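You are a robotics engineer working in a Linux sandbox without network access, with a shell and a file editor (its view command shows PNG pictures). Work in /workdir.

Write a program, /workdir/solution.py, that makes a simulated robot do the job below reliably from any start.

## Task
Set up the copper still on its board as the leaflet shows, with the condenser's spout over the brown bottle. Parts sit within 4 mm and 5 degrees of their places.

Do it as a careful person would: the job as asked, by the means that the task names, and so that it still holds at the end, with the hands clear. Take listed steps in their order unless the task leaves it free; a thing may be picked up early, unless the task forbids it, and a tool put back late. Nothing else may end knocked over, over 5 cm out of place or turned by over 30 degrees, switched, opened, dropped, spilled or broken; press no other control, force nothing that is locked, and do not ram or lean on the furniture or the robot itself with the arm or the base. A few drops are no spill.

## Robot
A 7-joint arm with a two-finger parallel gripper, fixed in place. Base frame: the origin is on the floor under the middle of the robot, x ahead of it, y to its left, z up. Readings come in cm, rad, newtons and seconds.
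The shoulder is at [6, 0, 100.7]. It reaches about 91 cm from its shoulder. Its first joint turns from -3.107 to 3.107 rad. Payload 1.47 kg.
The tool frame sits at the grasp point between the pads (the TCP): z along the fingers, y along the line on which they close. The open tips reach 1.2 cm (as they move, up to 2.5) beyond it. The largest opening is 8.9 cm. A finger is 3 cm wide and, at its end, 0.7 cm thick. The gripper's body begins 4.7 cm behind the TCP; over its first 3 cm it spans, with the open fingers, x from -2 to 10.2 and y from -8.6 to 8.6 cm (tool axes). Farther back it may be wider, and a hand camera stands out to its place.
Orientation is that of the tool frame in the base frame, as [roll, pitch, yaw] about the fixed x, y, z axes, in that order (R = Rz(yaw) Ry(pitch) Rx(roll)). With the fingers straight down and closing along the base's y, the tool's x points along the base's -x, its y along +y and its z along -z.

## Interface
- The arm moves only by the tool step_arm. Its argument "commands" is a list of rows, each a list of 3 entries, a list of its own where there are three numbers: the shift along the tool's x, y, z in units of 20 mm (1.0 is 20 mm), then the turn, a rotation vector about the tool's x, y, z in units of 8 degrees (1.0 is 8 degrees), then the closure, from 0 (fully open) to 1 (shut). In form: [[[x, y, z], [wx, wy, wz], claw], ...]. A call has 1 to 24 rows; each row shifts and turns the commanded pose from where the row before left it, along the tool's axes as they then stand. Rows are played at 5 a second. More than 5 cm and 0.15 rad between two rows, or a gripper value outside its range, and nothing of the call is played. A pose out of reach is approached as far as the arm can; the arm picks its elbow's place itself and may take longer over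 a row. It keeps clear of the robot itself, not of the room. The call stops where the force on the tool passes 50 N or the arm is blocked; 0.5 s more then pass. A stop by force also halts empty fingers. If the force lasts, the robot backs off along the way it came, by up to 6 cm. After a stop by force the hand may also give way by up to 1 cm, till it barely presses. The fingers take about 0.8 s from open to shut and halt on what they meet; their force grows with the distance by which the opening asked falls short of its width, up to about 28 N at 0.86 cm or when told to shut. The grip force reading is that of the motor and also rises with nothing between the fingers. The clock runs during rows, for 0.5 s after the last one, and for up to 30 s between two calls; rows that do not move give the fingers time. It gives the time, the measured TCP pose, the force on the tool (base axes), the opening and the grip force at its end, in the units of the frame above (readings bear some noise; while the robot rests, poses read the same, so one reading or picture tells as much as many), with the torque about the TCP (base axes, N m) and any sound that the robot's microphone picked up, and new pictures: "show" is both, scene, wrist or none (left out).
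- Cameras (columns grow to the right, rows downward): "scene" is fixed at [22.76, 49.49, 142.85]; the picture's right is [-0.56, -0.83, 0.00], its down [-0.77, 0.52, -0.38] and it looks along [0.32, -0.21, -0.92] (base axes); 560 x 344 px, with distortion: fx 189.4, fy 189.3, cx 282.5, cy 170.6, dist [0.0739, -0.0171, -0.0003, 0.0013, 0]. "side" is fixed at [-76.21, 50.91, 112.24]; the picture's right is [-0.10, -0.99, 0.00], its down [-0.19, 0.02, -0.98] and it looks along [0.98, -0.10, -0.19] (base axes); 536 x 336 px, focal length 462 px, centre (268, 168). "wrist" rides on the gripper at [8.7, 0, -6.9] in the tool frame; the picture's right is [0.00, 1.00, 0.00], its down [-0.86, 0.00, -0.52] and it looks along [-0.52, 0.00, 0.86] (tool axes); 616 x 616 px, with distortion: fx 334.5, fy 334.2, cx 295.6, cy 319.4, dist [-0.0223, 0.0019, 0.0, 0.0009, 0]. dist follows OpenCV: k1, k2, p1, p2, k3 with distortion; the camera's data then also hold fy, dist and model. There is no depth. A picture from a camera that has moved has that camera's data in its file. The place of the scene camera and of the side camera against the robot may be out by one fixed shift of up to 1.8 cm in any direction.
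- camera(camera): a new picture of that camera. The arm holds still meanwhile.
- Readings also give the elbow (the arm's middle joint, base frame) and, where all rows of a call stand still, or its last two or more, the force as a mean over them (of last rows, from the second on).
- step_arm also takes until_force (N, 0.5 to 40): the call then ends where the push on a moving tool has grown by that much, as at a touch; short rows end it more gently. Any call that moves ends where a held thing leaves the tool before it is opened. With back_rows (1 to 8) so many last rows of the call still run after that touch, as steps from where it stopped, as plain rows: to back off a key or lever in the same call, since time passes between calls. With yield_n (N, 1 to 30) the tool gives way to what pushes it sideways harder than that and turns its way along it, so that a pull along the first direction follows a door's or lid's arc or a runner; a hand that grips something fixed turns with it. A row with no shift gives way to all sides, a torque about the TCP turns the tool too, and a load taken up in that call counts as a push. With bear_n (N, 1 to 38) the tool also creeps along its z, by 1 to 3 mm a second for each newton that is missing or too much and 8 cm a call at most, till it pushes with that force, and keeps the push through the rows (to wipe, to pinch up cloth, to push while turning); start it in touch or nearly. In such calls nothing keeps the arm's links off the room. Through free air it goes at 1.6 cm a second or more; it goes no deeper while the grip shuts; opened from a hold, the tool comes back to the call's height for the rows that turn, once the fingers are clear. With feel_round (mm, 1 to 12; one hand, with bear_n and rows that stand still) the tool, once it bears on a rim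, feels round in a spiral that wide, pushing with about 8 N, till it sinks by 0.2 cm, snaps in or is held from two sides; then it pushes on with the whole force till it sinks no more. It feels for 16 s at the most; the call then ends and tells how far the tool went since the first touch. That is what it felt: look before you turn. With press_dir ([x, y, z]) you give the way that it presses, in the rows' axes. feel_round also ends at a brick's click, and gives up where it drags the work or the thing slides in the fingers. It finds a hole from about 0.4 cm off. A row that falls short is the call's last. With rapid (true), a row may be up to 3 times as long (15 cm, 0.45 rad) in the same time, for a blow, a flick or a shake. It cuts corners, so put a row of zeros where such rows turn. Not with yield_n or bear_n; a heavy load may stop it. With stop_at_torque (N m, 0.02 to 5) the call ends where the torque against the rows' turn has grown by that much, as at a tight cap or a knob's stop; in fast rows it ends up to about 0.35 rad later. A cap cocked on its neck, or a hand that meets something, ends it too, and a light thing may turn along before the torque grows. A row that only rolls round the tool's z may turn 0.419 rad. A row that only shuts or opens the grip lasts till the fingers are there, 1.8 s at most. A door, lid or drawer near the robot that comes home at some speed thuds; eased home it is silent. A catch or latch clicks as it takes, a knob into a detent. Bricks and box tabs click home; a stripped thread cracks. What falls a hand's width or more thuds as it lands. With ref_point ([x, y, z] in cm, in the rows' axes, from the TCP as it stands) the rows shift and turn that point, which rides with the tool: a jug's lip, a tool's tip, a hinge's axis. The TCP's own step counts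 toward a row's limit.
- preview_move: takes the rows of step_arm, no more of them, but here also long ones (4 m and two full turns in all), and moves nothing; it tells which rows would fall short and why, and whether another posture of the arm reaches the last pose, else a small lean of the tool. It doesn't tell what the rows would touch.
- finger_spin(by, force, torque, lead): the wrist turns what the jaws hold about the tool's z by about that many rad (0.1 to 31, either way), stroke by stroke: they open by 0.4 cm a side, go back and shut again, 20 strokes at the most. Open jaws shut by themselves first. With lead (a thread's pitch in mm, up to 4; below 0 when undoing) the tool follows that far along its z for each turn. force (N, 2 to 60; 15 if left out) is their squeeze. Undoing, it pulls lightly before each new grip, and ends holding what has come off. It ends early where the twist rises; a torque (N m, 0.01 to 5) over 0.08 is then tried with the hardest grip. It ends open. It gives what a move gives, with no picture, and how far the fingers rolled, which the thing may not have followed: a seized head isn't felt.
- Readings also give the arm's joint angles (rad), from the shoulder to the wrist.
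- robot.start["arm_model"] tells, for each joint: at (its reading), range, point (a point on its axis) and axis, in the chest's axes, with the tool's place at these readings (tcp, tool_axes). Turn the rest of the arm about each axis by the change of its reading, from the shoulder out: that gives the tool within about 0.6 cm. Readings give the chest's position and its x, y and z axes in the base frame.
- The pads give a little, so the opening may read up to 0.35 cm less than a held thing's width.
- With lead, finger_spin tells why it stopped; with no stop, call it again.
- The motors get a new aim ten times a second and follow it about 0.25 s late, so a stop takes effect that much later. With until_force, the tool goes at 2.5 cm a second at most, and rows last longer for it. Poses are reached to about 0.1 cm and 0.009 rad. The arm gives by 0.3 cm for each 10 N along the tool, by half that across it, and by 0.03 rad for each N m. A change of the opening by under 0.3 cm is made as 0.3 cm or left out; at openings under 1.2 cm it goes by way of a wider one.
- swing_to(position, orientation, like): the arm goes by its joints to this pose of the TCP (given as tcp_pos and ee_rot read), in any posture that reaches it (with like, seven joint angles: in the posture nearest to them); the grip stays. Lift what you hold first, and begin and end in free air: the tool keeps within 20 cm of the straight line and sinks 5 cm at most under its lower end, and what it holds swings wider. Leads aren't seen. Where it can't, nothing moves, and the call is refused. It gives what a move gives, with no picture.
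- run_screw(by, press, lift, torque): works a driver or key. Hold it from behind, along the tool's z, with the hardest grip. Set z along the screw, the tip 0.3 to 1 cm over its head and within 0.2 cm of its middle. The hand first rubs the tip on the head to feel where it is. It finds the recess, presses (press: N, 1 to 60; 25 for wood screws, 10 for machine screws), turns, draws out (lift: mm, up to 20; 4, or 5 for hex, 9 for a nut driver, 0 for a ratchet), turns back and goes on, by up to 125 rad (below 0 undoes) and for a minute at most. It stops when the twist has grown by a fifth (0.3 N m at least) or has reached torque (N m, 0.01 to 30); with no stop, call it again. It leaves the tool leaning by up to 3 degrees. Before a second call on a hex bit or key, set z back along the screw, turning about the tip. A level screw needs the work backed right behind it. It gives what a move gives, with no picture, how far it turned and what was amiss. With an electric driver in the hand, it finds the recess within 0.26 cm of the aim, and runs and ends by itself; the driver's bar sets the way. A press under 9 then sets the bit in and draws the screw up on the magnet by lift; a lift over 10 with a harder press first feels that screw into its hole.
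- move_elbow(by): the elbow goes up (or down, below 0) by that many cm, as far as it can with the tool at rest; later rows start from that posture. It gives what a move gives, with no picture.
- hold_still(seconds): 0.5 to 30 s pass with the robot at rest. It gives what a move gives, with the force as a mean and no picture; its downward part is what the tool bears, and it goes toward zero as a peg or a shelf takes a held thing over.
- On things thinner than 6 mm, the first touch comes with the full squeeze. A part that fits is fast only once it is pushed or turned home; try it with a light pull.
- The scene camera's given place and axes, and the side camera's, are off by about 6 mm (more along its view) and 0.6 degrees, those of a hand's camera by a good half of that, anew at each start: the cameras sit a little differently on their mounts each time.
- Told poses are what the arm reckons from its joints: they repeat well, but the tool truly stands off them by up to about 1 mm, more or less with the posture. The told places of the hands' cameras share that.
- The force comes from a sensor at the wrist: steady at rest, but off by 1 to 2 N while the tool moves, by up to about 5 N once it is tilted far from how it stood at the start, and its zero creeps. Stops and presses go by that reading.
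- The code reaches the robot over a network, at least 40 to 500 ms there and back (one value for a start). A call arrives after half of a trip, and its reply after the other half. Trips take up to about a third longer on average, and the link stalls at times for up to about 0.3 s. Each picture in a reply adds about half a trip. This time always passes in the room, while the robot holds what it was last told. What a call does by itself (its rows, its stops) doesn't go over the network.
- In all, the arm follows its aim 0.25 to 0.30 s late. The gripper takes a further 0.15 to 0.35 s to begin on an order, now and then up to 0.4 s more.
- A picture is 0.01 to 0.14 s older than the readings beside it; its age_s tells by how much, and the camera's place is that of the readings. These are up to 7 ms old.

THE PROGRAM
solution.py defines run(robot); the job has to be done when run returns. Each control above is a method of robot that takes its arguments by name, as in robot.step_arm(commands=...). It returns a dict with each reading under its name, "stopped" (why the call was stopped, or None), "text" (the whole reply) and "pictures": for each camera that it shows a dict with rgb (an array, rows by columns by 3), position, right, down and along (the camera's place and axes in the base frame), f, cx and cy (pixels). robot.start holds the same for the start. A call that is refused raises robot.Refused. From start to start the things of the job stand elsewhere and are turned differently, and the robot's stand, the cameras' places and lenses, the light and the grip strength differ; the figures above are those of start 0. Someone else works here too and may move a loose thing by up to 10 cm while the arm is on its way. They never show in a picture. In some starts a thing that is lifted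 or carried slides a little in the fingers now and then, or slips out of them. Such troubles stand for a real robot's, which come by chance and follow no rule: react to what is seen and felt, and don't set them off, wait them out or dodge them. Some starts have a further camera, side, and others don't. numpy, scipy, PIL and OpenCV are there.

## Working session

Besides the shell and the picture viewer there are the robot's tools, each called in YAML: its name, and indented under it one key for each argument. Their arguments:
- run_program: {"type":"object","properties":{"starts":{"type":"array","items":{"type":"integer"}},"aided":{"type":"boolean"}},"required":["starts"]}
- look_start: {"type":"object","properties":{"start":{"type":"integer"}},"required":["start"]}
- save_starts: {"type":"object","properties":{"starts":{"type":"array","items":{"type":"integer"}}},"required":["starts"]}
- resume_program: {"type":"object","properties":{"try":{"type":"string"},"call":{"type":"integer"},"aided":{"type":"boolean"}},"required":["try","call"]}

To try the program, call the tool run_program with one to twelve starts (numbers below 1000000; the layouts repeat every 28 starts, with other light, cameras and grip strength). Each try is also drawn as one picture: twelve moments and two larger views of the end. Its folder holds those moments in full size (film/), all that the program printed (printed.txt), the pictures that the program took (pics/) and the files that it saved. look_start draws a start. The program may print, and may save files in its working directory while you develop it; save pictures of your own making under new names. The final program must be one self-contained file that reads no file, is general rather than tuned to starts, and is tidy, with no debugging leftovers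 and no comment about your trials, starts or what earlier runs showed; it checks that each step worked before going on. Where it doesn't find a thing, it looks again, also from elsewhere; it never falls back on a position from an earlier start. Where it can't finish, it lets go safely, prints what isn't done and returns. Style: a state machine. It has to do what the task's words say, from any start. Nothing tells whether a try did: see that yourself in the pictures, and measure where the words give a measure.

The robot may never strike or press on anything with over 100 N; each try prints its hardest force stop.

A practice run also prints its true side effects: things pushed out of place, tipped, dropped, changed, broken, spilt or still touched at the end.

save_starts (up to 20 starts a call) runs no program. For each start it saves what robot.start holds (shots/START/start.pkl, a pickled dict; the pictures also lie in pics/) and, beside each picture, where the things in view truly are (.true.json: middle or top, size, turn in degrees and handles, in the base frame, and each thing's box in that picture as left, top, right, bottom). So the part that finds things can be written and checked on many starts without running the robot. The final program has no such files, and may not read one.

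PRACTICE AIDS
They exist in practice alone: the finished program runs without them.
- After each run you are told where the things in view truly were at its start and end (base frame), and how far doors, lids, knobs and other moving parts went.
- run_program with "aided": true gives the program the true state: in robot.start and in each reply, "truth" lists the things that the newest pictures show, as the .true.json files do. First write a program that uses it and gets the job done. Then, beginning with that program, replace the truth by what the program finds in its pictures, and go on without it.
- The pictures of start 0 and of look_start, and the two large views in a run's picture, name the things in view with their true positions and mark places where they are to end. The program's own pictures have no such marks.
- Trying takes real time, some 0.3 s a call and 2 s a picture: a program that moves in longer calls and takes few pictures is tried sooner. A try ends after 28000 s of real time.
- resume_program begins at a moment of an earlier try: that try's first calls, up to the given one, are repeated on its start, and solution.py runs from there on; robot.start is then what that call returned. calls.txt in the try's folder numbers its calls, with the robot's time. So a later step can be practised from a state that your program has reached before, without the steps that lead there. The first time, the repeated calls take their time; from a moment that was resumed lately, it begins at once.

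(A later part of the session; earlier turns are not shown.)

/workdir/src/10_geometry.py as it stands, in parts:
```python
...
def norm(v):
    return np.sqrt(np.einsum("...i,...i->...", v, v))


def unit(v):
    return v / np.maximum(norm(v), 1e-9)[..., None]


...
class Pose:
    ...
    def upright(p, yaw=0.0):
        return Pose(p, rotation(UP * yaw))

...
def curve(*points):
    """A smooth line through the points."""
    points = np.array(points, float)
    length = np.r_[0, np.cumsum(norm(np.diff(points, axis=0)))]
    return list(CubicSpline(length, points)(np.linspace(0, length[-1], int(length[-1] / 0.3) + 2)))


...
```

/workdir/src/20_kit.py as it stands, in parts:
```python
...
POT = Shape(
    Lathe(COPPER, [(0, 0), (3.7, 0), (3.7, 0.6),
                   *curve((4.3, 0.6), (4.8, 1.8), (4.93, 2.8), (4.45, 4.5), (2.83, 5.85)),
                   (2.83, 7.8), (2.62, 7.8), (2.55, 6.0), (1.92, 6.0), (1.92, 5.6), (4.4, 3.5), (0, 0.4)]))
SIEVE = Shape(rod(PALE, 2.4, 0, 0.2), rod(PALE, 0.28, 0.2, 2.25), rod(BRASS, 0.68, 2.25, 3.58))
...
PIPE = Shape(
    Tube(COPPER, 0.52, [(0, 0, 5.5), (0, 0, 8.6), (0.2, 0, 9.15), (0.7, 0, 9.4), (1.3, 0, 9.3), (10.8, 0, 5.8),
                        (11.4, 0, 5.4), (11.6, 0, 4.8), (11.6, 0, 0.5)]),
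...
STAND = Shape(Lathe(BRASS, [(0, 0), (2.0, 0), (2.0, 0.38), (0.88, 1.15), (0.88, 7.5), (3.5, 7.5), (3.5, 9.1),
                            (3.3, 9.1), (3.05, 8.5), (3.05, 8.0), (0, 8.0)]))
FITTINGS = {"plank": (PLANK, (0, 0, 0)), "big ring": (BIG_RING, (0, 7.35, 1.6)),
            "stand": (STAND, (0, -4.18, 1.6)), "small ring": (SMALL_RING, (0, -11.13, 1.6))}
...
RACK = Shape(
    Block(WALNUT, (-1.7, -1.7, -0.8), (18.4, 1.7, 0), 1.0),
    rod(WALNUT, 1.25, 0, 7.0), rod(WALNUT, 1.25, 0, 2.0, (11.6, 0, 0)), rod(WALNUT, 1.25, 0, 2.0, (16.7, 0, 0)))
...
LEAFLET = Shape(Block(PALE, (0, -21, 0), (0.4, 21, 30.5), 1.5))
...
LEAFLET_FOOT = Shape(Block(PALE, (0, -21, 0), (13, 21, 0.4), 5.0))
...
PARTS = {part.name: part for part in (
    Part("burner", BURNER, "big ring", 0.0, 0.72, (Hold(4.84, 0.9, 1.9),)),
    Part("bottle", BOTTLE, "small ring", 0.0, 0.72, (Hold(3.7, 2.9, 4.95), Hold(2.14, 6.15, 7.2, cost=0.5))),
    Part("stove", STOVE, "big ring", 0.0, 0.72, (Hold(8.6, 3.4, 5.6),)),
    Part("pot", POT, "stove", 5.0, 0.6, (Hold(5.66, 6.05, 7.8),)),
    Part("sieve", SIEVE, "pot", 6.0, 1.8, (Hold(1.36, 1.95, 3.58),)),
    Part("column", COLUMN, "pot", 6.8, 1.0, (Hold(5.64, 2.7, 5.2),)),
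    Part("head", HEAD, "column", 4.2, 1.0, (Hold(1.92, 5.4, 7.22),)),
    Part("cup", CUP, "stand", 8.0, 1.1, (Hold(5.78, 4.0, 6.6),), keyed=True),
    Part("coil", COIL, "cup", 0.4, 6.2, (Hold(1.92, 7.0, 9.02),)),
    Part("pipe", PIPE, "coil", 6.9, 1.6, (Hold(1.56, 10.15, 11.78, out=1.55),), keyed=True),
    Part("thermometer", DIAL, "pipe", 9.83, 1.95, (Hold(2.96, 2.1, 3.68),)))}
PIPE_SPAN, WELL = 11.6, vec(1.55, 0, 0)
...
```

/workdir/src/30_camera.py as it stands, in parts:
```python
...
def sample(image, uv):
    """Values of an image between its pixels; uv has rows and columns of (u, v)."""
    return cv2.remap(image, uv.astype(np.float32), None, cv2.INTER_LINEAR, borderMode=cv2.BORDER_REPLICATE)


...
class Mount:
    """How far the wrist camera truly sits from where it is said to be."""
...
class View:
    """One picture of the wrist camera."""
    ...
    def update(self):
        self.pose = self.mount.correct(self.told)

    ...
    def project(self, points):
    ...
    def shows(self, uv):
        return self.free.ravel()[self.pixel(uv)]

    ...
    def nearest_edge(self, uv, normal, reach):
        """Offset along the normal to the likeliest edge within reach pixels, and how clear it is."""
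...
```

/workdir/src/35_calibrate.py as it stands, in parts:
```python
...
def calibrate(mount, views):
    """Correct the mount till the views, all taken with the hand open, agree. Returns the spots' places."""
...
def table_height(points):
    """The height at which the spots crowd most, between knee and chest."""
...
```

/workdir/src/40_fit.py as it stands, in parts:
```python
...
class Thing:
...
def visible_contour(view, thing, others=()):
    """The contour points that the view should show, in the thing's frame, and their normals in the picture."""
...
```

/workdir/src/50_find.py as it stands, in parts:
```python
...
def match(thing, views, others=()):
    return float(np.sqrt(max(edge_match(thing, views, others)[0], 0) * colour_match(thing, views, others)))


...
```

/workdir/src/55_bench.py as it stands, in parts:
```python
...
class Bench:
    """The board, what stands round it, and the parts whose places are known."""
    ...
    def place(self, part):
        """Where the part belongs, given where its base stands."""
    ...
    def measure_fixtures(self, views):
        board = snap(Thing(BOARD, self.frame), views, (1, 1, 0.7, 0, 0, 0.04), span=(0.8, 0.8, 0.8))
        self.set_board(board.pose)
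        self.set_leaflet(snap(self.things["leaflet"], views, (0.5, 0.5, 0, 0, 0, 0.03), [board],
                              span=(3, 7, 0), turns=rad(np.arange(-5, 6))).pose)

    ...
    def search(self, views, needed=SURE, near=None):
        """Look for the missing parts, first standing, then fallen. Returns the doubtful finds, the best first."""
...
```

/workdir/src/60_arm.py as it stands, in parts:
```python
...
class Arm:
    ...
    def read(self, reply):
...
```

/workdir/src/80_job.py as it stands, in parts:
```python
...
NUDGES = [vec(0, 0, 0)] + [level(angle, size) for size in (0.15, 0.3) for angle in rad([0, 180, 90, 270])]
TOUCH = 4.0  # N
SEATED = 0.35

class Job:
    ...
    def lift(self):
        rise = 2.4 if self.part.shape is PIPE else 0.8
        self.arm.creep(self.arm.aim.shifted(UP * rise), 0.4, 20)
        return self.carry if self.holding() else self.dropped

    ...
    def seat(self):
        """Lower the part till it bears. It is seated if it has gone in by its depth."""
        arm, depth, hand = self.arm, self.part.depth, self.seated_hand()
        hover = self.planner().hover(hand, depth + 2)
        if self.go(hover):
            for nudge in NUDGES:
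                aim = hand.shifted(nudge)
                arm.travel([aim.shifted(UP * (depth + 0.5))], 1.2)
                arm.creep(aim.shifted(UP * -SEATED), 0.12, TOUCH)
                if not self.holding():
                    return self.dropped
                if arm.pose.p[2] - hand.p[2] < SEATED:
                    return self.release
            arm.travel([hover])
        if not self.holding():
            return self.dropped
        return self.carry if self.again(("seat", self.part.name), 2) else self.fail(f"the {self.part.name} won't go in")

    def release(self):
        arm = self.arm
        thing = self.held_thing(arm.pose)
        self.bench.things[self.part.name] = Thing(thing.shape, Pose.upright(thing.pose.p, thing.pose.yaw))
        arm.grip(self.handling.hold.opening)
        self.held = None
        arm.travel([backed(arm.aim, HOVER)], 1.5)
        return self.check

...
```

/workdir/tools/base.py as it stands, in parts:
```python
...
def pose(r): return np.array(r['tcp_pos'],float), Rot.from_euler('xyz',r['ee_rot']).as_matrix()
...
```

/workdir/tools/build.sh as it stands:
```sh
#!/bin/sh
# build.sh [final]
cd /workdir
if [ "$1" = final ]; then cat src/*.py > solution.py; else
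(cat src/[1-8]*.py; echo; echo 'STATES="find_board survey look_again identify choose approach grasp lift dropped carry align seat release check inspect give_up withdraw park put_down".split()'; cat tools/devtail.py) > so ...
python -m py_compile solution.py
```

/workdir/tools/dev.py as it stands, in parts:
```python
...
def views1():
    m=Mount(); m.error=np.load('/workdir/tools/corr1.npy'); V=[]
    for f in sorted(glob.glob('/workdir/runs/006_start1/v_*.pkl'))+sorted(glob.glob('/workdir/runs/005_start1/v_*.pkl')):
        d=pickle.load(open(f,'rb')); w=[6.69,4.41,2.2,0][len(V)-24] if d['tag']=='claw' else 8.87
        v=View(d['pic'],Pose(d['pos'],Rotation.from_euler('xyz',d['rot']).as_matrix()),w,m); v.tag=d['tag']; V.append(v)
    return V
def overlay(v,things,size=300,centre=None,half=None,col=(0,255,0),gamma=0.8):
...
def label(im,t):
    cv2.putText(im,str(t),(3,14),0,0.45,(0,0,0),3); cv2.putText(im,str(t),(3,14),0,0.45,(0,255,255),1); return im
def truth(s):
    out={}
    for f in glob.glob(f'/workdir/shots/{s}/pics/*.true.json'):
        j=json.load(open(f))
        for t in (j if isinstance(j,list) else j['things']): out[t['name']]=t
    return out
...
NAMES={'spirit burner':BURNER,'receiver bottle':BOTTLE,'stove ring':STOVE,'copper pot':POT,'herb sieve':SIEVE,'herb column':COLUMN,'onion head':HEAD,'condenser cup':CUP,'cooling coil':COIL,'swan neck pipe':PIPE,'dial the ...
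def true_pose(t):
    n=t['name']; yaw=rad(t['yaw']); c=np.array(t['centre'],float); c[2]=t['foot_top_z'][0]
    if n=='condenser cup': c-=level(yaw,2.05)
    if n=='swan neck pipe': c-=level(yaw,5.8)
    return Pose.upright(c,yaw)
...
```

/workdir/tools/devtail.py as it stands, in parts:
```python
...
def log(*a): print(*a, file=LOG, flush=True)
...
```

View /workdir/runs/013_start4/film.png

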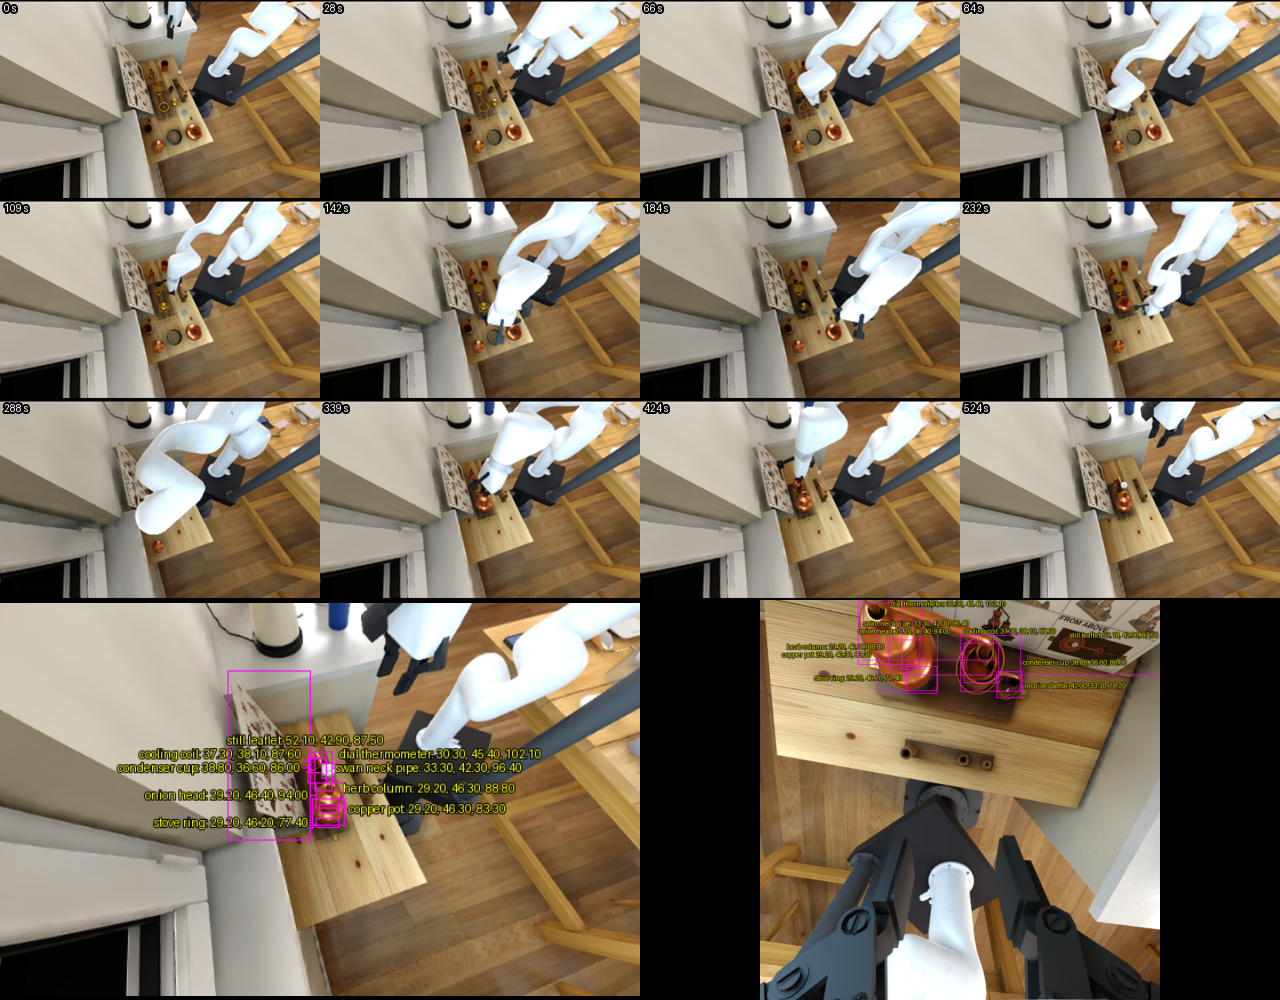

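```bash
cd /workdir; cat > /tmp/t8.py <<'E'
exec(open('/workdir/tools/dev.py').read())
V=views1(); F=Pose((48.3,-0.44,73)); b=Bench(F); b.measure_fixtures(V[:24]); L=b.things['leaflet'].pose
y,z=np.meshgrid(np.linspace(21,-21,1500),np.linspace(30.5,0,1089)); P=L(np.stack([0*y,y,z],-1)); out=np.zeros((*y.shape,3),np.float32); W=np.zeros(y.shape,np.float32)
for v in V[:24]:
    uv=v.project(P); d=v.pose.p-P; c=np.abs(unit(d)@L.R[:,0]); w=(v.shows(uv)*(c/norm(d))**8*1e11).astype(np.float32)
    best=w>W; out[best]=sample(v.rgb,uv)[best]; W=np.maximum(W,w)
cv2.imwrite('/workdir/view/a.jpg',out[:,:,::-1],[1,90])
E
python /tmp/t8.py
```

```text
[ WARN:0@8.066] global loadsave.cpp:1063 imwrite_ Unsupported depth image for selected encoder is fallbacked to CV_8U.
```

View /workdir/view/a.jpg

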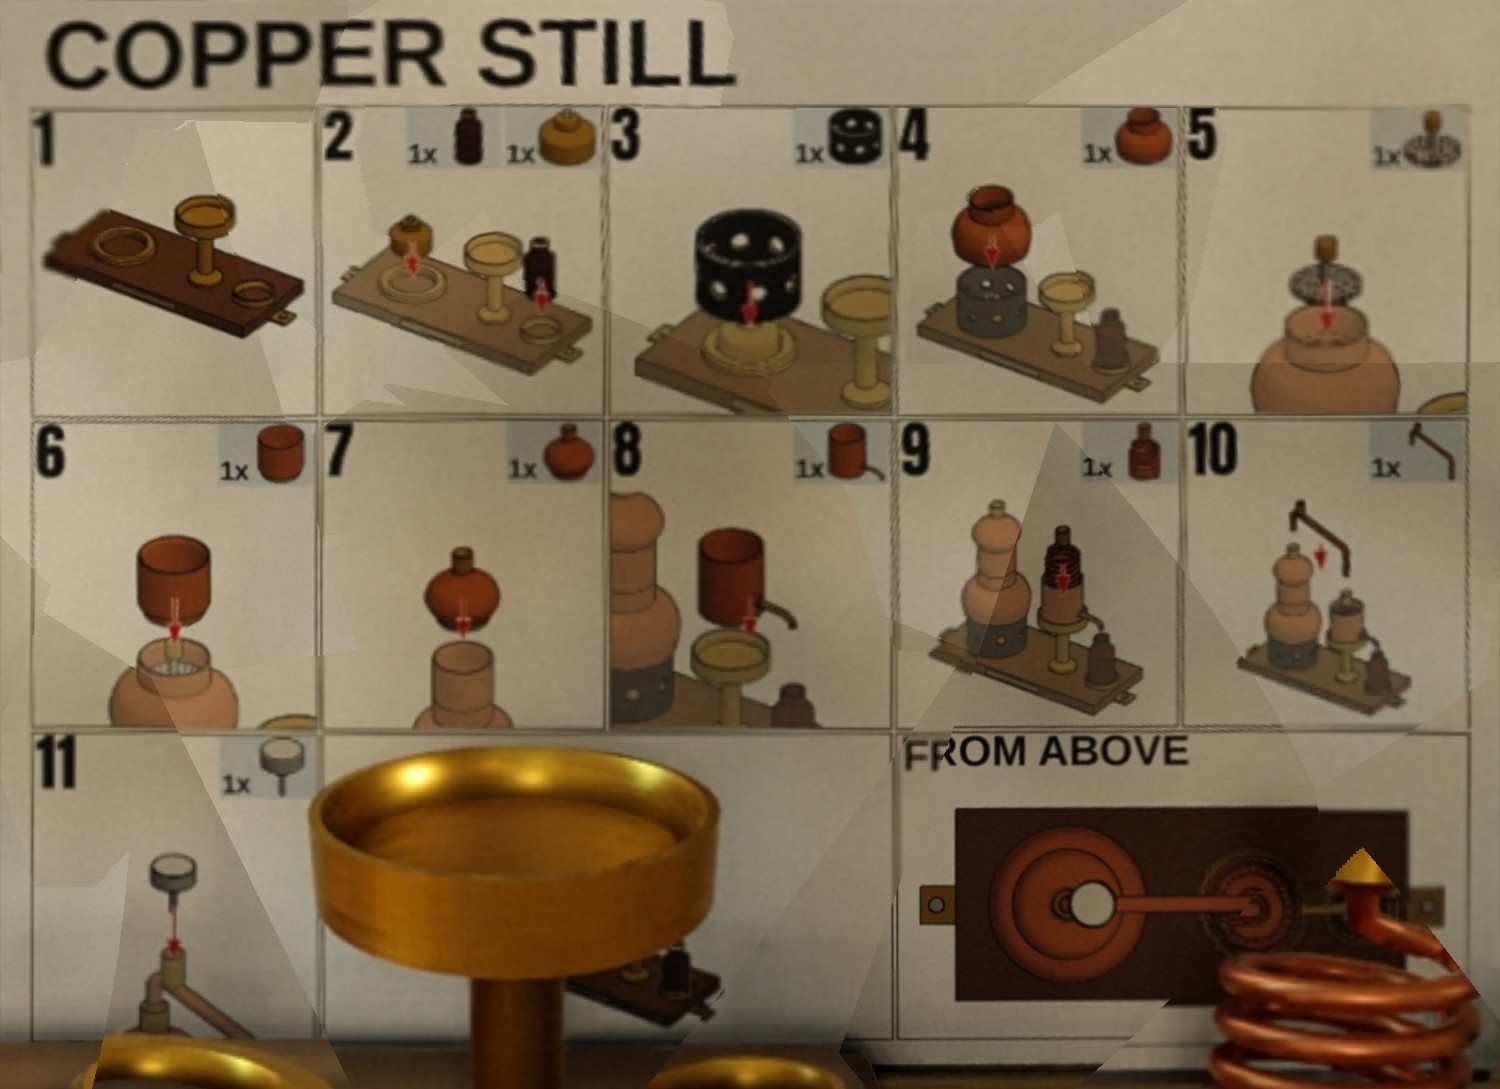

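```bash
cd /workdir; python - <<'E'
s=open('/workdir/src/20_kit.py').read()
s=s.replace('"stove", 5.0, 0.6,','"stove", 4.8, 0.8,').replace('"pot", 6.0, 1.8,','"pot", 5.6, 2.2,').replace('"stand", 8.0, 1.1,','"stand", 8.1, 1.0,').replace('"coil", 6.9, 1.6,','"coil", 7.4, 2.1,').replace('"pipe", 9.83, 1.95,','"pipe", 9.8, 1.95,')
s=s.replace("[(0, 0, 5.5), (0, 0, 8.6)","[(0, 0, 5.5), (0, 0, 8.6)").replace("(3.7, 0.6),\n                   *curve((4.3, 0.6),","(3.7, 0.8),\n                   *curve((4.3, 0.8),").replace("(2.55, 6.0), (1.92, 6.0), (1.92, 5.6), (4.4, 3.5)","(2.55, 5.6), (1.92, 5.6), (1.92, 5.3), (4.4, 3.5)").replace("(3.05, 8.5), (3.05, 8.0), (0, 8.0)","(3.05, 8.5), (3.05, 8.1), (0, 8.1)")
open('/workdir/src/20_kit.py','w').write(s)
s=open('/workdir/src/80_job.py').read()
s=s.replace("TOUCH = 4.0  # N\n","TOUCH, PUSH = 4.0, 7.0  # N\n").replace("UP * -SEATED), 0.12, TOUCH","UP * -0.6), 0.12, PUSH").replace("rise = 2.4 if","rise = 2.8 if")
s=s.replace("Thing(thing.shape, Pose.upright(thing.pose.p, thing.pose.yaw))","Thing(thing.shape, Pose.upright(self.bench.place(self.part).p, thing.pose.yaw))")
open('/workdir/src/80_job.py','w').write(s)
E
tools/build.sh
```

```text
(no output)
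```

run_program:
  starts: [2,5,6,7,8,9,10,11]
  aided: true

```text
start 2: the program ran to its end; ended at 326 s after 176 calls; force stops 0; side effects: none; picture: runs/014_start2/film.png
truly, at the start (base frame, cm): spirit burner middle [20.3, 43.7, 75.1], turned -63.0 degrees; stove ring middle [22.7, 57.1, 75.8], turned -32.0 degrees; copper pot middle [10.3, 51.4, 76.9], turned -46.0 degrees; herb sieve middle [33.2, 36.4, 74.8], turned 57.0 degrees; herb column middle [37.4, 63.2, 75.6], turned 118.0 degrees; onion head middle [28.3, 71.9, 76.6], turned 166.0 degrees; receiver bottle middle [43.2, 15.2, 76.6], turned -107.0 degrees; condenser cup middle [47.8, 25.3, 76.3], turned 57.0 degrees; cooling coil middle [61.2, 24.1, 77.5], turned -51.0 degrees; swan neck pipe middle [30.3, 30.2, 79.7], turned -45.0 degrees; dial thermometer middle [32.1, 21.7, 74.8], turned 13.0 degrees; still leaflet middle [57.1, 44.0, 87.5], turned -45.0 degrees
truly, at the end (base frame, cm): spirit burner middle [36.3, 46.2, 76.7], turned -62.0 degrees; stove ring middle [36.3, 46.3, 77.4], turned -32.0 degrees; copper pot middle [36.4, 46.4, 83.3], turned -46.0 degrees; herb sieve middle [36.4, 46.5, 86.8], turned 177.0 degrees; herb column middle [36.3, 46.5, 88.8], turned 68.0 degrees; onion head middle [36.3, 46.6, 94.0], turned 96.0 degrees; receiver bottle middle [49.0, 33.3, 78.2], turned -117.0 degrees; condenser cup middle [45.2, 20.2, 76.3], turned 57.0 degrees; cooling coil middle [61.2, 24.1, 77.5], turned -51.0 degrees; swan neck pipe middle [30.3, 30.2, 79.7], turned -45.0 degrees; dial thermometer middle [32.1, 21.7, 74.8], turned 13.0 degrees; still leaflet middle [57.1, 44.0, 87.5], turned -45.0 degrees
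truly, parts that move: kettle lid turns from 0 (shut) to 82 (open) degrees: -0 at the start, -0 to -0 on the way, -0 at the end; kettle switch turns from 0 (shut) to 14 (open) degrees: 0 at the start, 0 to 0 on the way, 0 at the end
Not done: cup, coil, pipe, thermometer. Reason: the hand has no room to take the cup.

start 5: the program ran to its end; ended at 443 s after 250 calls; force stops 0; side effects: none; picture: runs/014_start5/film.png
truly, at the start (base frame, cm): spirit burner middle [46.2, 66.8, 75.1], turned -9.0 degrees; stove ring middle [28.2, 60.0, 75.8], turned -45.0 degrees; copper pot middle [18.8, 51.9, 76.9], turned 143.0 degrees; herb sieve middle [32.1, 45.0, 74.8], turned 153.0 degrees; herb column middle [41.3, 60.5, 75.6], turned -48.0 degrees; onion head middle [36.2, 71.2, 76.6], turned 0.0 degrees; receiver bottle middle [50.2, 27.2, 76.6], turned 133.0 degrees; condenser cup middle [56.5, 16.8, 76.3], turned -17.0 degrees; cooling coil middle [64.1, 23.6, 77.5], turned -103.0 degrees; swan neck pipe middle [37.4, 30.2, 79.7], turned -45.0 degrees; dial thermometer middle [56.2, 28.7, 74.8], turned -48.0 degrees
truly, at the end (base frame, cm): spirit burner middle [43.4, 46.2, 76.7], turned -89.0 degrees; stove ring middle [43.4, 46.2, 77.4], turned -45.0 degrees; copper pot middle [43.6, 46.2, 83.3], turned 143.0 degrees; herb sieve middle [43.7, 46.3, 86.8], turned 153.0 degrees; herb column middle [43.6, 46.3, 88.8], turned -68.0 degrees; onion head middle [43.6, 46.4, 94.0], turned -59.0 degrees; receiver bottle middle [56.2, 33.2, 78.2], turned 62.0 degrees; condenser cup middle [52.9, 36.5, 86.0], turned -45.0 degrees; cooling coil middle [51.6, 38.1, 87.6], turned -93.0 degrees; swan neck pipe middle [47.7, 42.2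, 96.4], turned -46.0 degrees; dial thermometer middle [44.8, 45.2, 102.1], turned -79.0 degrees
truly, parts that move: kettle switch turns from 0 (shut) to 14 (open) degrees: 0 at the start, 0 to 0 on the way, 0 at the end; kettle lid turns from 0 (shut) to 82 (open) degrees: -0 at the start, -0 to -0 on the way, -0 at the end

start 6: the program ran to its end; ended at 508 s after 275 calls; force stops 0; side effects: none; picture: runs/014_start6/film.png
truly, at the start (base frame, cm): spirit burner middle [27.2, 49.8, 75.1], turned -113.0 degrees; stove ring middle [26.8, 66.0, 75.8], turned -39.0 degrees; copper pot middle [17.9, 57.5, 76.9], turned -42.0 degrees; herb sieve middle [41.3, 66.0, 74.8], turned -118.0 degrees; herb column middle [32.6, 56.7, 75.6], turned 35.0 degrees; onion head middle [36.1, 75.7, 76.6], turned -34.0 degrees; receiver bottle middle [62.8, 31.9, 76.6], turned 41.0 degrees; condenser cup middle [53.5, 26.7, 76.3], turned 157.0 degrees; cooling coil middle [70.6, 26.2, 77.5], turned 163.0 degrees; swan neck pipe middle [37.4, 37.3, 79.7], turned -45.0 degrees; dial thermometer middle [43.3, 42.4, 74.8], turned 126.0 degrees; mug middle [73.5, -14.2, 95.7], turned -45.0 degrees
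truly, at the end (base frame, cm): spirit burner middle [43.4, 53.3, 76.7], turned -113.0 degrees; stove ring middle [43.4, 53.2, 77.4], turned -39.0 degrees; copper pot middle [43.4, 53.0, 83.3], turned -40.0 degrees; herb sieve middle [43.5, 52.9, 86.8], turned -129.0 degrees; herb column middle [43.4, 53.0, 88.8], turned 35.0 degrees; onion head middle [43.3, 53.1, 94.0], turned -75.0 degrees; receiver bottle middle [56.1, 40.4, 78.2], turned 21.0 degrees; condenser cup middle [53.0, 43.9, 86.0], turned -41.0 degrees; cooling coil middle [51.5, 45.2, 87.6], turned -166.0 degrees; swan neck pipe middle [47.5, 49.1, 96.4], turned -44.0 degrees; dial thermometer middle [44.5, 52.1, 102.1], turned 126.0 degrees
truly, parts that move: kettle lid turns from 0 (shut) to 82 (open) degrees: -0 at the start, -0 to -0 on the way, -0 at the end; kettle switch turns from 0 (shut) to 14 (open) degrees: 0 at the start, 0 to 0 on the way, 0 at the end

start 7: the program ran to its end; ended at 472 s after 264 calls; force stops 0; side effects: none; picture: runs/014_start7/film.png
truly, at the start (base frame, cm): spirit burner middle [29.6, 35.9, 75.1], turned -46.0 degrees; stove ring middle [25.3, 55.2, 75.8], turned 40.0 degrees; copper pot middle [17.3, 44.0, 76.9], turned -1.0 degrees; herb sieve middle [45.0, 49.9, 74.8], turned 33.0 degrees; herb column middle [43.2, 58.4, 75.6], turned 136.0 degrees; onion head middle [32.5, 63.1, 76.6], turned 18.0 degrees; receiver bottle middle [64.2, 17.0, 76.6], turned -3.0 degrees; condenser cup middle [58.1, 4.9, 76.3], turned 81.0 degrees; cooling coil middle [40.9, 29.1, 77.5], turned 103.0 degrees; swan neck pipe middle [37.4, 23.1, 79.7], turned -45.0 degrees; dial thermometer middle [49.8, 19.7, 74.8], turned 23.0 degrees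; mug middle [73.5, -28.3, 95.7], turned -45.0 degrees; kettle lid middle [88.1, -8.9, 112.5], turned to -0.0 degrees (shut 0.0, open 82.0); kettle switch middle [84.9, -19.4, 94.8], turned to 0.0 degrees (shut 0.0, open 14.0); kettle base middle [87.8, -8.6, 92.1], turned -45.0 degrees; kettle middle [90.0, -10.9, 102.4], turned -45.0 degrees
truly, at the end (base frame, cm): spirit burner middle [43.3, 39.2, 76.7], turned -47.0 degrees; stove ring middle [43.3, 39.2, 77.4], turned 40.0 degrees; copper pot middle [43.1, 39.2, 83.3], turned 0.0 degrees; herb sieve middle [43.1, 39.3, 86.8], turned -17.0 degrees; herb column middle [43.1, 39.2, 88.8], turned 56.0 degrees; onion head middle [43.1, 39.2, 94.0], turned -22.0 degrees; receiver bottle middle [56.1, 26.2, 78.2], turned -13.0 degrees; condenser cup middle [52.9, 29.5, 86.0], turned -45.0 degrees; cooling coil middle [51.5, 31.1, 87.6], turned 103.0 degrees; swan neck pipe middle [47.3, 35.2, 96.4], turned -44.0 degrees; dial thermometer middle [44.3, 38.2, 102.1], turned 23.0 degrees
truly, parts that move: kettle lid turns from 0 (shut) to 82 (open) degrees: -0 at the start, -0 to -0 on the way, -0 at the end; kettle switch turns from 0 (shut) to 14 (open) degrees: 0 at the start, 0 to 0 on the way, 0 at the end

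start 8: the program ran to its end; ended at 405 s after 239 calls; force stops 5, the hardest at 70 N; side effects: still pot is still touched; still sieve is still touched; still leaflet is still touched; picture: runs/014_start8/film.png
truly, at the start (base frame, cm): spirit burner middle [27.4, 30.6, 75.1], turned 105.0 degrees; stove ring middle [23.2, 51.2, 75.8], turned -38.0 degrees; copper pot middle [11.9, 42.4, 76.9], turned -11.0 degrees; herb sieve middle [22.0, 36.0, 74.8], turned -53.0 degrees; herb column middle [43.5, 50.5, 75.6], turned -26.0 degrees; onion head middle [31.9, 58.2, 76.6], turned -146.0 degrees; receiver bottle middle [53.4, 11.8, 76.6], turned -60.0 degrees; condenser cup middle [56.1, 0.6, 76.3], turned -130.0 degrees; cooling coil middle [37.9, 23.5, 77.5], turned -62.0 degrees; swan neck pipe middle [33.8, 19.6, 79.7], turned -45.0 degrees; dial thermometer middle [50.1, 16.5, 74.8], turned -123.0 degrees; mug middle [70.0, -31.8, 95.7], turned -45.0 degrees
truly, at the end (base frame, cm): spirit burner middle [39.9, 35.6, 76.7], turned 76.0 degrees; stove ring middle [42.2, 37.6, 79.5], turned -54.0 degrees; copper pot middle [45.3, 40.3, 83.7], turned -39.0 degrees; herb sieve middle [47.1, 41.8, 87.0], turned -57.0 degrees; herb column middle [43.0, 49.7, 75.6], turned -28.0 degrees; onion head middle [31.9, 58.2, 76.6], turned -146.0 degrees; receiver bottle middle [52.6, 22.7, 78.2], turned -69.0 degrees; condenser cup middle [56.1, 0.6, 76.3], turned -130.0 degrees; cooling coil middle [37.9, 23.5, 77.5], turned -62.0 degrees; swan neck pipe middle [33.8, 19.6, 79.7], turned -45.0 degrees; dial thermometer middle [50.1, 16.5, 74.8], turned -123.0 degrees; still leaflet middle [65.0, 34.4, 88.3], turned -45.0 degrees
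truly, parts that move: kettle lid turns from 0 (shut) to 82 (open) degrees: -0 at the start, -0 to -0 on the way, -0 at the end; kettle switch turns from 0 (shut) to 14 (open) degrees: 0 at the start, 0 to 0 on the way, 0 at the end
Not done: column, head, cup, coil, pipe, thermometer. Reason: the column doesn't get to its place.

start 9: the program ran to its end; ended at 297 s after 165 calls; force stops 0; side effects: none; picture: runs/014_start9/film.png
truly, at the start (base frame, cm): spirit burner middle [17.6, 40.6, 75.1], turned -111.0 degrees; stove ring middle [15.1, 58.5, 75.8], turned -156.0 degrees; copper pot middle [9.1, 47.2, 76.9], turned -45.0 degrees; herb sieve middle [24.7, 52.7, 74.8], turned -78.0 degrees; herb column middle [34.4, 58.5, 75.6], turned -75.0 degrees; onion head middle [25.2, 65.6, 76.6], turned -40.0 degrees; receiver bottle middle [39.9, 21.4, 76.6], turned 80.0 degrees; condenser cup middle [49.6, 11.1, 76.3], turned 127.0 degrees; cooling coil middle [54.0, 23.2, 77.5], turned -91.0 degrees; swan neck pipe middle [26.8, 26.7, 79.7], turned -45.0 degrees; dial thermometer middle [31.8, 31.7, 74.8], turned 144.0 degrees; still leaflet middle [57.2, 38.2, 87.5], turned -44.0 degrees
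truly, at the end (base frame, cm): spirit burner middle [32.8, 42.6, 76.7], turned -111.0 degrees; stove ring middle [32.7, 42.6, 77.4], turned -157.0 degrees; copper pot middle [32.6, 42.8, 83.3], turned -45.0 degrees; herb sieve middle [32.7, 43.0, 86.8], turned -78.0 degrees; herb column middle [34.4, 58.5, 75.6], turned -75.0 degrees; onion head middle [25.2, 65.6, 76.6], turned -40.0 degrees; receiver bottle middle [45.5, 29.8, 78.2], turned 50.0 degrees; condenser cup middle [49.6, 11.1, 76.3], turned 127.0 degrees; cooling coil middle [54.0, 23.2, 77.5], turned -91.0 degrees; swan neck pipe middle [26.8, 26.7, 79.7], turned -45.0 degrees; dial thermometer middle [31.8, 31.7, 74.8], turned 144.0 degrees; still leaflet middle [57.2, 38.2, 87.5], turned -44.0 degrees
truly, parts that move: kettle lid turns from 0 (shut) to 82 (open) degrees: -0 at the start, -0 to -0 on the way, -0 at the end; kettle switch turns from 0 (shut) to 14 (open) degrees: 0 at the start, 0 to 0 on the way, 0 at the end
Not done: sieve, column, head, cup, coil, pipe, thermometer. Reason: the hand has no room to take the sieve.

start 10: the program ran to its end; ended at 490 s after 250 calls; force stops 0; side effects: none; picture: runs/014_start10/film.png
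truly, at the start (base frame, cm): spirit burner middle [19.8, 41.4, 75.1], turned 49.0 degrees; stove ring middle [9.5, 66.4, 75.8], turned -47.0 degrees; copper pot middle [5.8, 50.8, 76.9], turned -26.0 degrees; herb sieve middle [23.8, 62.4, 74.8], turned -162.0 degrees; herb column middle [26.7, 71.9, 75.6], turned 130.0 degrees; onion head middle [17.2, 75.0, 76.6], turned -44.0 degrees; receiver bottle middle [30.8, 33.0, 76.6], turned -44.0 degrees; condenser cup middle [37.7, 13.1, 76.3], turned 166.0 degrees; cooling coil middle [46.1, 23.2, 77.5], turned -106.0 degrees; swan neck pipe middle [19.7, 33.8, 79.7], turned -45.0 degrees; dial thermometer middle [41.5, 31.8, 74.8], turned -71.0 degrees; still leaflet middle [48.1, 46.4, 87.5], turned -45.0 degrees
truly, at the end (base frame, cm): spirit burner middle [25.7, 49.8, 76.7], turned 79.0 degrees; stove ring middle [25.8, 49.8, 77.4], turned -47.0 degrees; copper pot middle [25.8, 49.8, 83.3], turned -26.0 degrees; herb sieve middle [25.8, 49.8, 86.8], turned -162.0 degrees; herb column middle [25.8, 49.9, 88.8], turned 50.0 degrees; onion head middle [25.7, 49.9, 94.0], turned -95.0 degrees; receiver bottle middle [38.5, 36.9, 78.2], turned 5.0 degrees; condenser cup middle [35.4, 40.2, 86.0], turned -45.0 degrees; cooling coil middle [33.9, 41.8, 87.6], turned -106.0 degrees; swan neck pipe middle [29.8, 45.8, 96.4], turned -45.0 degrees; dial thermometer middle [26.8, 48.9, 102.1], turned -71.0 degrees; still leaflet middle [48.1, 46.4, 87.5], turned -45.0 degrees
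truly, parts that move: kettle lid turns from 0 (shut) to 82 (open) degrees: -0 at the start, -0 to -0 on the way, -0 at the end; kettle switch turns from 0 (shut) to 14 (open) degrees: 0 at the start, 0 to 0 on the way, 0 at the end

start 11: the program ran to its end; ended at 499 s after 254 calls; force stops 0; side effects: none; picture: runs/014_start11/film.png
truly, at the start (base frame, cm): spirit burner middle [16.6, 41.4, 75.1], turned -78.0 degrees; stove ring middle [18.4, 63.8, 75.8], turned -44.0 degrees; copper pot middle [9.3, 52.2, 76.9], turned -154.0 degrees; herb sieve middle [31.4, 37.2, 74.8], turned 62.0 degrees; herb column middle [34.7, 61.5, 75.6], turned 20.0 degrees; onion head middle [29.5, 71.1, 76.6], turned -125.0 degrees; receiver bottle middle [53.3, 28.0, 76.6], turned 161.0 degrees; condenser cup middle [40.6, 27.9, 76.3], turned -64.0 degrees; cooling coil middle [51.1, 19.7, 77.5], turned -89.0 degrees; swan neck pipe middle [26.8, 33.8, 79.7], turned -45.0 degrees; dial thermometer middle [40.2, 17.2, 74.8], turned 143.0 degrees; still leaflet middle [57.0, 45.7, 87.5], turned -45.0 degrees
truly, at the end (base frame, cm): spirit burner middle [32.7, 49.8, 76.7], turned -78.0 degrees; stove ring middle [32.8, 49.8, 77.4], turned -44.0 degrees; copper pot middle [32.8, 49.7, 83.3], turned -154.0 degrees; herb sieve middle [32.8, 49.9, 86.8], turned 62.0 degrees; herb column middle [32.8, 49.9, 88.8], turned -30.0 degrees; onion head middle [32.7, 49.9, 94.0], turned 175.0 degrees; receiver bottle middle [45.5, 36.9, 78.2], turned 111.0 degrees; condenser cup middle [42.3, 40.2, 86.0], turned -44.0 degrees; cooling coil middle [40.9, 41.7, 87.6], turned -89.0 degrees; swan neck pipe middle [36.8, 45.8, 96.4], turned -46.0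 degrees; dial thermometer middle [33.8, 48.8, 102.1], turned 144.0 degrees
truly, parts that move: kettle lid turns from 0 (shut) to 82 (open) degrees: -0 at the start, -0 to -0 on the way, -0 at the end; kettle switch turns from 0 (shut) to 14 (open) degrees: 0 at the start, 0 to 0 on the way, 0 at the end
```

```bash
cd /workdir; cat > tools/brief.py <<'E'
import sys,glob,re
normal={('find_board','survey'),('survey','identify'),('choose','approach'),('approach','grasp'),('grasp','lift'),('lift','carry'),('carry','align'),('align','seat'),('seat','release'),('release','check'),('check','choose'),('inspect','withdraw'),('withdraw','None')}
mx=int(sys.argv[2]) if len(sys.argv)>2 else 14
for d in sorted(glob.glob('/workdir/runs/%s*'%sys.argv[1]),key=lambda d:int(d.split('start')[-1])):
    L=open(d+'/log.txt').read().split('\n'); out=[]; part=''; touches=[]
    for l in L:
        m=re.match(r'\s*(\d+)\s+(\d+)s (\w+)\s+cpu\s+\S+ -> (\w+) ?(.*)',l)
        if m:
            if m[3]=='choose': part=m[5].split(' ')[0]
            if m[3]=='seat' and len(touches)>1: out.append('   %s touches %s'%(part,touches))
            if m[3]=='seat': touches=[]
            if ((m[3],m[4]) not in normal and m[5]!='missing [] fallen []') or 'refit' in m[5]: out.append('%s %s %s>%s %s'%(m[1],part,m[3],m[4],m[5][:110]))
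        elif '| None' in l and '[\'' not in l: pass
        elif 'touch' in l and 'until 7' in l: touches.append(re.search(r'foot (\S+)',l)[1])
        elif l.strip(): out.append(l[:200])
    print('==',d.split('/')[-1],len(out)); print(*out[:mx],sep='\n')
E
python tools/brief.py 014 16
```

```text
== 014_start2 5
168 cup approach>look_again 
176 cup look_again>identify 
176 cup identify>choose missing [] fallen [('cup', 176)]
176 cup choose>give_up cup cost 0.4 hand [ 33.   2. 176.]
176 cup give_up>None 
== 014_start5 3
37 burner align>seat refit burner err [ 0.1  -0.14  0.14] tilt 0 yaw 54 | big ring 
118 sieve align>seat refit sieve err [-0.18 -0.13 -0.28] tilt 0 yaw -108 | pot err [ 0.03 -0.01 -0.05] tilt 0 yaw -98
249 thermometer choose>inspect thermometer cost 2.3 hand [55. 20. -0.]
== 014_start6 7
36 burner align>seat refit burner err [ 0.06 -0.43 -0.15] tilt 0 yaw 158 | big ring 
   stove touches ['2.03', '2.03', '2.03', '2.02', '2.04', '2.09', '2.02', '2.06', '2.02']
97 stove seat>carry off [ 0.09 -0.08  2.72]
102 stove align>seat refit stove err [ 0.09 -0.32 -0.14] tilt 0 yaw 84 | big ring 
122 pot align>seat refit pot err [ 0.12 -0.17 -0.11] tilt 0 yaw 85 | stove err [ 0.19 -0.22 -0.14] tilt 0 yaw 84
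204 cup align>seat refit cup err [ 0.06 -0.33  0.  ] tilt 1 yaw -4 | stand 
274 thermometer choose>inspect thermometer cost 2.1 hand [65. 20. -0.]
== 014_start7 6
36 burner align>seat refit burner err [ 0.01 -0.15 -0.24] tilt 0 yaw 92 | big ring 
91 pot grasp>look_again w 7.28
99 pot look_again>identify 
133 sieve align>seat refit sieve err [-0.09 -0.27 -0.11] tilt 0 yaw 12 | pot err [-0.1  -0.04 -0.1 ] tilt 0 yaw 45
174 head align>seat refit head err [ 0.   -0.01 -0.21] tilt 0 yaw 27 | column err [-0.13  0.03 -0.1 ] tilt 0 yaw -91
263 thermometer choose>inspect thermometer cost 0.4 hand [35. 10. -0.]
== 014_start8 30
    #35 step_arm until None [36.49 30.91 81.05] F [ 0.  -0.5  1. ] T [-0.02  0.01 -0.01] w 3.81 foot 4.82 | stopped in row 8: the held thing left the tool 
35 burner carry>dropped 
35 burner dropped>look_again 
43 burner look_again>identify 
57 burner align>seat refit burner err [0.26 0.13 0.76] tilt 14 yaw -62 | big ring 
   stove touches ['2.03', '2.01', '2.04', '2.03', '2.03', '2.03', '2.02', '2.03', '2.01']
118 stove seat>carry off [-0.11 -0.06  2.69]
123 stove align>seat refit stove err [ 0.01 -0.06 -0.01] tilt 0 yaw 84 | big ring 
    #181 step_arm until None [41.04 47.49 85.69] F [-0.3  0.  -0.1] T [-0.02 -0.04  0.02] w 4.53 foot 7.41 | stopped in row 4: the held thing left the tool 
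181 column carry>dropped 
181 column dropped>look_again 
190 column look_again>identify 
    #196 step_arm until 4.0 [41.14 44.2  85.25] F [-0.2  0.6  1.5] T [-0.09  0.02 -0.01] w 7.29  | stopped in row 2: touch 
198 column grasp>look_again w 7.32
207 column look_again>identify 
    #210 step_arm until None [44.2  41.44 88.19] F [-0.9 -0.6  0.9] T [ 0.03 -0.08 -0.03] w 7.29  | stopped in row 9: the force on the tool passed its limit at 50 N (the readings are from after the st
== 014_start9 10
56 bottle align>seat refit bottle err [-0.12  0.11  0.14] tilt 0 yaw -35 | small ring 
67 stove approach>look_again 
75 stove look_again>identify 
129 sieve align>seat refit sieve err [-0.06 -0.33 -0.42] tilt 0 yaw 123 | pot err [-0.04  0.03 -0.04] tilt 0 yaw 90
136 sieve check>look_again 
144 sieve look_again>identify 
144 sieve identify>survey missing ['sieve'] fallen []
165 sieve identify>choose missing [] fallen [('sieve', 41)]
165 sieve choose>give_up sieve cost 1.3 hand [ 55. -27.  17.]
165 sieve give_up>None 
== 014_start10 4
36 burner align>seat refit burner err [-0.01 -0.1   0.14] tilt 0 yaw -4 | big ring 
56 bottle align>seat refit bottle err [ 0.03 -0.16  0.06] tilt 0 yaw 90 | small ring 
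138 column align>seat refit column err [ 0.08 -0.07 -0.03] tilt 0 yaw -85 | pot err [ 0.07 -0.02 -0.05] tilt 0 yaw 71
249 thermometer choose>inspect thermometer cost 0.9 hand [95. 10. -0.]
== 014_start11 4
42 burner align>seat refit burner err [ 0.04 -0.19  0.02] tilt 0 yaw 123 | big ring 
164 head align>seat refit head err [ 0.21 -0.16 -0.04] tilt 0 yaw 170 | column err [ 0.14 -0.23 -0.11] tilt 0 yaw 25
247 thermometer align>seat refit thermometer err [0.06 0.04 0.02] tilt 1 yaw -98 | pipe err [-0.03 -0.11 -0.11] tilt 0 yaw -0
253 thermometer choose>inspect thermometer cost 0.3 hand [45.  0. -0.]
```

```bash
cd /workdir; cat >> tools/dev.py <<'E'
TRUE=dict(zip(PARTS,NAMES))
ALL={**{n:p.shape for n,p in PARTS.items()},**{n:f[0] for n,f in FITTINGS.items()},'leaflet':LEAFLET,'foot':LEAFLET_FOOT,'rack':RACK}
def load(run,last_mount=True):
    d0=glob.glob(f'/workdir/runs/{run}')[0]; d=pickle.load(open(d0+'/data.pkl','rb')); m=Mount(); m.error=d['views'][-1]['mount'].copy(); V=[]
    for x in d['views']:
        p=dict(x['pic']); p['rgb']=cv2.imread(d0+'/pics/%03d_wrist.png'%x['n'])[:,:,::-1]
        v=View(p,Pose(*x['pose']),x['width'],m); v.n,v.state,v.part=x['n'],x['state'],x['part']; v.truth={t['name']:t for t in x['truth'] or []}
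        v.things={n:Thing(ALL[n],Pose(*q)) for n,q in x['things'].items() if n in ALL}; v.held=x['held'] and Thing(PARTS[x['part']].shape,Pose(*x['held'])); V.append(v)
    return d,m,V
def bench_at(v):
    b=Bench(v.things['plank'].pose); b.things=dict(v.things); b.cluttered=False; return b
def whole(v,things=(),size=400,text=None):
    return label(overlay(v,[(t.shape,t.pose) for t in things],size,(308,308),308),text or '%d %s %s'%(v.n,v.state,v.part))
E
grep -A7 -B3 'pot cost' runs/014_start7/log.txt | head -24 | cut -c1-170; sed -n 84,92p runs/014_start7/calls.txt; grep -E 'approach|check|align' runs/014_start6/log.txt | cut -c12-150 | grep -v 'choose  ' | head -24
```

```text
  78   147s seat      cpu  0.4 -> release off [0.05 0.02 0.  ]
  80   150s release   cpu  0.0 -> check 
  81   150s check     cpu  0.2 -> choose stove err [-0.06 -0.01 -0.1 ] tilt 0 yaw 5 at [0.04 7.43 1.6 ]
  81   150s choose    cpu  0.7 -> approach pot cost 0.0 hand [65. 10. -0.]
  85   156s approach  cpu  0.8 -> grasp pot err [-0.14 -0.01 -0.1 ] tilt 0 yaw 46 at [-15.    29.29   0.  ]
  91   167s grasp     cpu  0.0 -> look_again w 7.28
  99   180s look_again cpu  0.8 -> identify 
  99   180s identify  cpu  1.0 -> choose missing [] fallen []
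  99   180s choose    cpu  0.7 -> approach pot cost 0.0 hand [65. 10. -0.]
 103   187s approach  cpu  0.8 -> grasp pot err [-0.14  0.01 -0.1 ] tilt 0 yaw 45 at [-8.68 29.79  0.  ]
 107   195s grasp     cpu  0.0 -> lift w 5.63
 108   196s lift      cpu  0.0 -> carry 
 113   202s carry     cpu  0.6 -> align 
 113   202s align     cpu  0.5 -> seat pot err [ 0.04 -0.11 -0.17] tilt 0 yaw 45 | stove err [-0.06 -0.05 -0.1 ] tilt 0 yaw 5
    #116 step_arm until 7.0 [43.13 38.99 87.93] F [-0.1  0.3  0. ] T [ 0.   -0.05  0.01] w 5.63 foot 6.39 | stopped in row 16: touch 
 116   209s seat      cpu  0.2 -> release off [-0.05 -0.03 -0.01]
84 156.5 s step_arm
85 156.6 s camera
86 158.0 s step_arm
87 161.5 s step_arm
88 162.7 s step_arm
89 164.0 s step_arm
90 165.2 s step_arm
91 166.7 s step_arm
92 168.0 s step_arm
 approach  cpu  1.1 -> grasp burner err [ 0.14 -0.23 -0.14] tilt 0 yaw 158 at [-13.99  16.16   0.  ]
 carry     cpu  0.8 -> align 
 align     cpu  0.5 -> seat refit burner err [ 0.06 -0.43 -0.15] tilt 0 yaw 158 | big ring 
 release   cpu  0.0 -> check 
 check     cpu  0.2 -> choose burner err [ 0.12 -0.19 -0.14] tilt 0 yaw 158 at [-0.02  7.26  1.6 ]
 approach  cpu  1.0 -> grasp bottle err [-0.01 -0.17 -0.14] tilt 0 yaw 4 at [ -1.43 -21.49   0.  ]
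 carry     cpu  0.6 -> align 
 align     cpu  0.5 -> seat bottle err [ 0.08 -0.13 -0.19] tilt 0 yaw 4 | small ring 
 release   cpu  0.0 -> check 
 check     cpu  0.2 -> choose bottle err [ 0.05 -0.07 -0.14] tilt 0 yaw 4 at [ -0.07 -10.71   1.6 ]
 approach  cpu  1.0 -> grasp stove err [ 0.21 -0.14 -0.14] tilt 0 yaw 84 at [-2.74 27.94  0.  ]
 carry     cpu  0.6 -> align 
 align     cpu  0.4 -> seat stove err [ 0.02 -0.11  0.35] tilt 0 yaw 84 | big ring 
 carry     cpu  0.6 -> align 
 align     cpu  0.5 -> seat refit stove err [ 0.09 -0.32 -0.14] tilt 0 yaw 84 | big ring 
 release   cpu  0.0 -> check 
 check     cpu  0.2 -> choose stove err [ 0.19 -0.23 -0.14] tilt 0 yaw 84 at [-0.07  7.11  1.6 ]
 approach  cpu  0.9 -> grasp pot err [ 0.21 -0.19 -0.14] tilt 0 yaw 87 at [-15.08  28.15   0.  ]
 carry     cpu  1.3 -> align 
 align     cpu  0.4 -> seat refit pot err [ 0.12 -0.17 -0.11] tilt 0 yaw 85 | stove err [ 0.19 -0.22 -0.14] tilt 0 yaw 84
 release   cpu  0.0 -> check 
 check     cpu  0.2 -> choose pot err [ 0.11 -0.2  -0.14] tilt 0 yaw 85 at [-0.03  7.12  6.4 ]
 approach  cpu  0.8 -> grasp sieve err [ 0.22 -0.14 -0.14] tilt 0 yaw 163 at [ 7.56 17.71  0.  ]
 carry     cpu  0.9 -> align 
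```

```bash
cd /workdir; cat > /tmp/t9.py <<'E'
exec(open('/workdir/tools/dev.py').read())
def truth_fit(m,V):
    "mount and world offset that make true things match"
    obs=[]
    for v in V:
        if v.state not in('approach','check') : continue
        for n,p in PARTS.items():
            t=v.truth.get(TRUE[n])
            if t and t['tilt']<2 and n not in ('thermometer','coil'):
                th=Thing(p.shape,true_pose(t))
                if norm(th.centre-v.pose.p)<32: obs.append((v,th,[o for k,o in v.things.items() if k!=n]))
    x=np.r_[m.error,0,0,0]; S=np.r_[Mount.SPREAD,.1,.1,.1]
    C=[(v,th,*visible_contour(v,th,o)) for v,th,o in obs]; C=[c for c in C if len(c[2])>30]
    def proj(x):
        m.error=x[:6]
        for v in V: v.update()
        return [v.project(th.pose(P)+x[6:]) for v,th,P,N in C]
    for reach in (6,4,3,2):
        U=proj(x); T=[v.nearest_edge(u,N,reach) for (v,th,P,N),u in zip(C,U)]
        def res(x): return np.concatenate([((q-u)*N).sum(1).__sub__(o)*c*0.3 for (v,th,P,N),u,q,(o,c) in zip(C,U,proj(x),T)]+[x/S])
        x=least_squares(res,x,loss='cauchy',f_scale=0.3,x_scale=S).x
    return x
K=[1000,1000,1000,1,1,1]
for s in (2,5,6,7,9,10,11):
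    d,m,V=load(f'014_start{s}'); A=m.error.copy(); z=V[-1].things['plank'].pose.p[2]
    op=[v for v in V if v.state in('find_board','survey')][:10]; pts=calibrate(m,op); zA=table_height(pts)
    x=truth_fit(m,V)
    print(s,'A',A*K,'zboard %.2f zsift %.2f'%(z,zA),'\n  T',x[:6]*K,'world',x[6:],flush=True)
E
python /tmp/t9.py
```

```text
[ WARN:0@0.314] global loadsave.cpp:275 findDecoder imread_('/workdir/runs/014_start2/pics/003_wrist.png'): can't open/read file: check file path/integrity
Traceback (most recent call last):
  File "/tmp/t9.py", line 25, in <module>
    d,m,V=load(f'014_start{s}'); A=m.error.copy(); z=V[-1].things['plank'].pose.p[2]
          ~~~~^^^^^^^^^^^^^^^^^
  File "<string>", line 64, in load
TypeError: 'NoneType' object is not subscriptable
```

```bash
cd /workdir; ls runs/014_start2/pics | head -20; ls runs/014_start2/pics/*.png | wc -l; grep -c camera runs/014_start2/calls.txt; grep camera runs/014_start2/calls.txt | head -5; du -sh runs; df -h /workdir | tail -1
```

```text
000_scene.json
000_scene.png
000_side.json
000_side.png
000_wrist.json
000_wrist.png
004_wrist.json
004_wrist.png
006_wrist.json
006_wrist.png
008_wrist.json
008_wrist.png
012_wrist.json
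012_wrist.png
015_wrist.json
015_wrist.png
017_wrist.json
017_wrist.png
020_wrist.json
020_wrist.png
59
56
3 5.4 s camera
5 7.3 s camera
7 9.8 s camera
10 17.0 s camera
12 20.8 s camera
792M	runs
/dev/vda        252G  2.2G   79G   3% /
```

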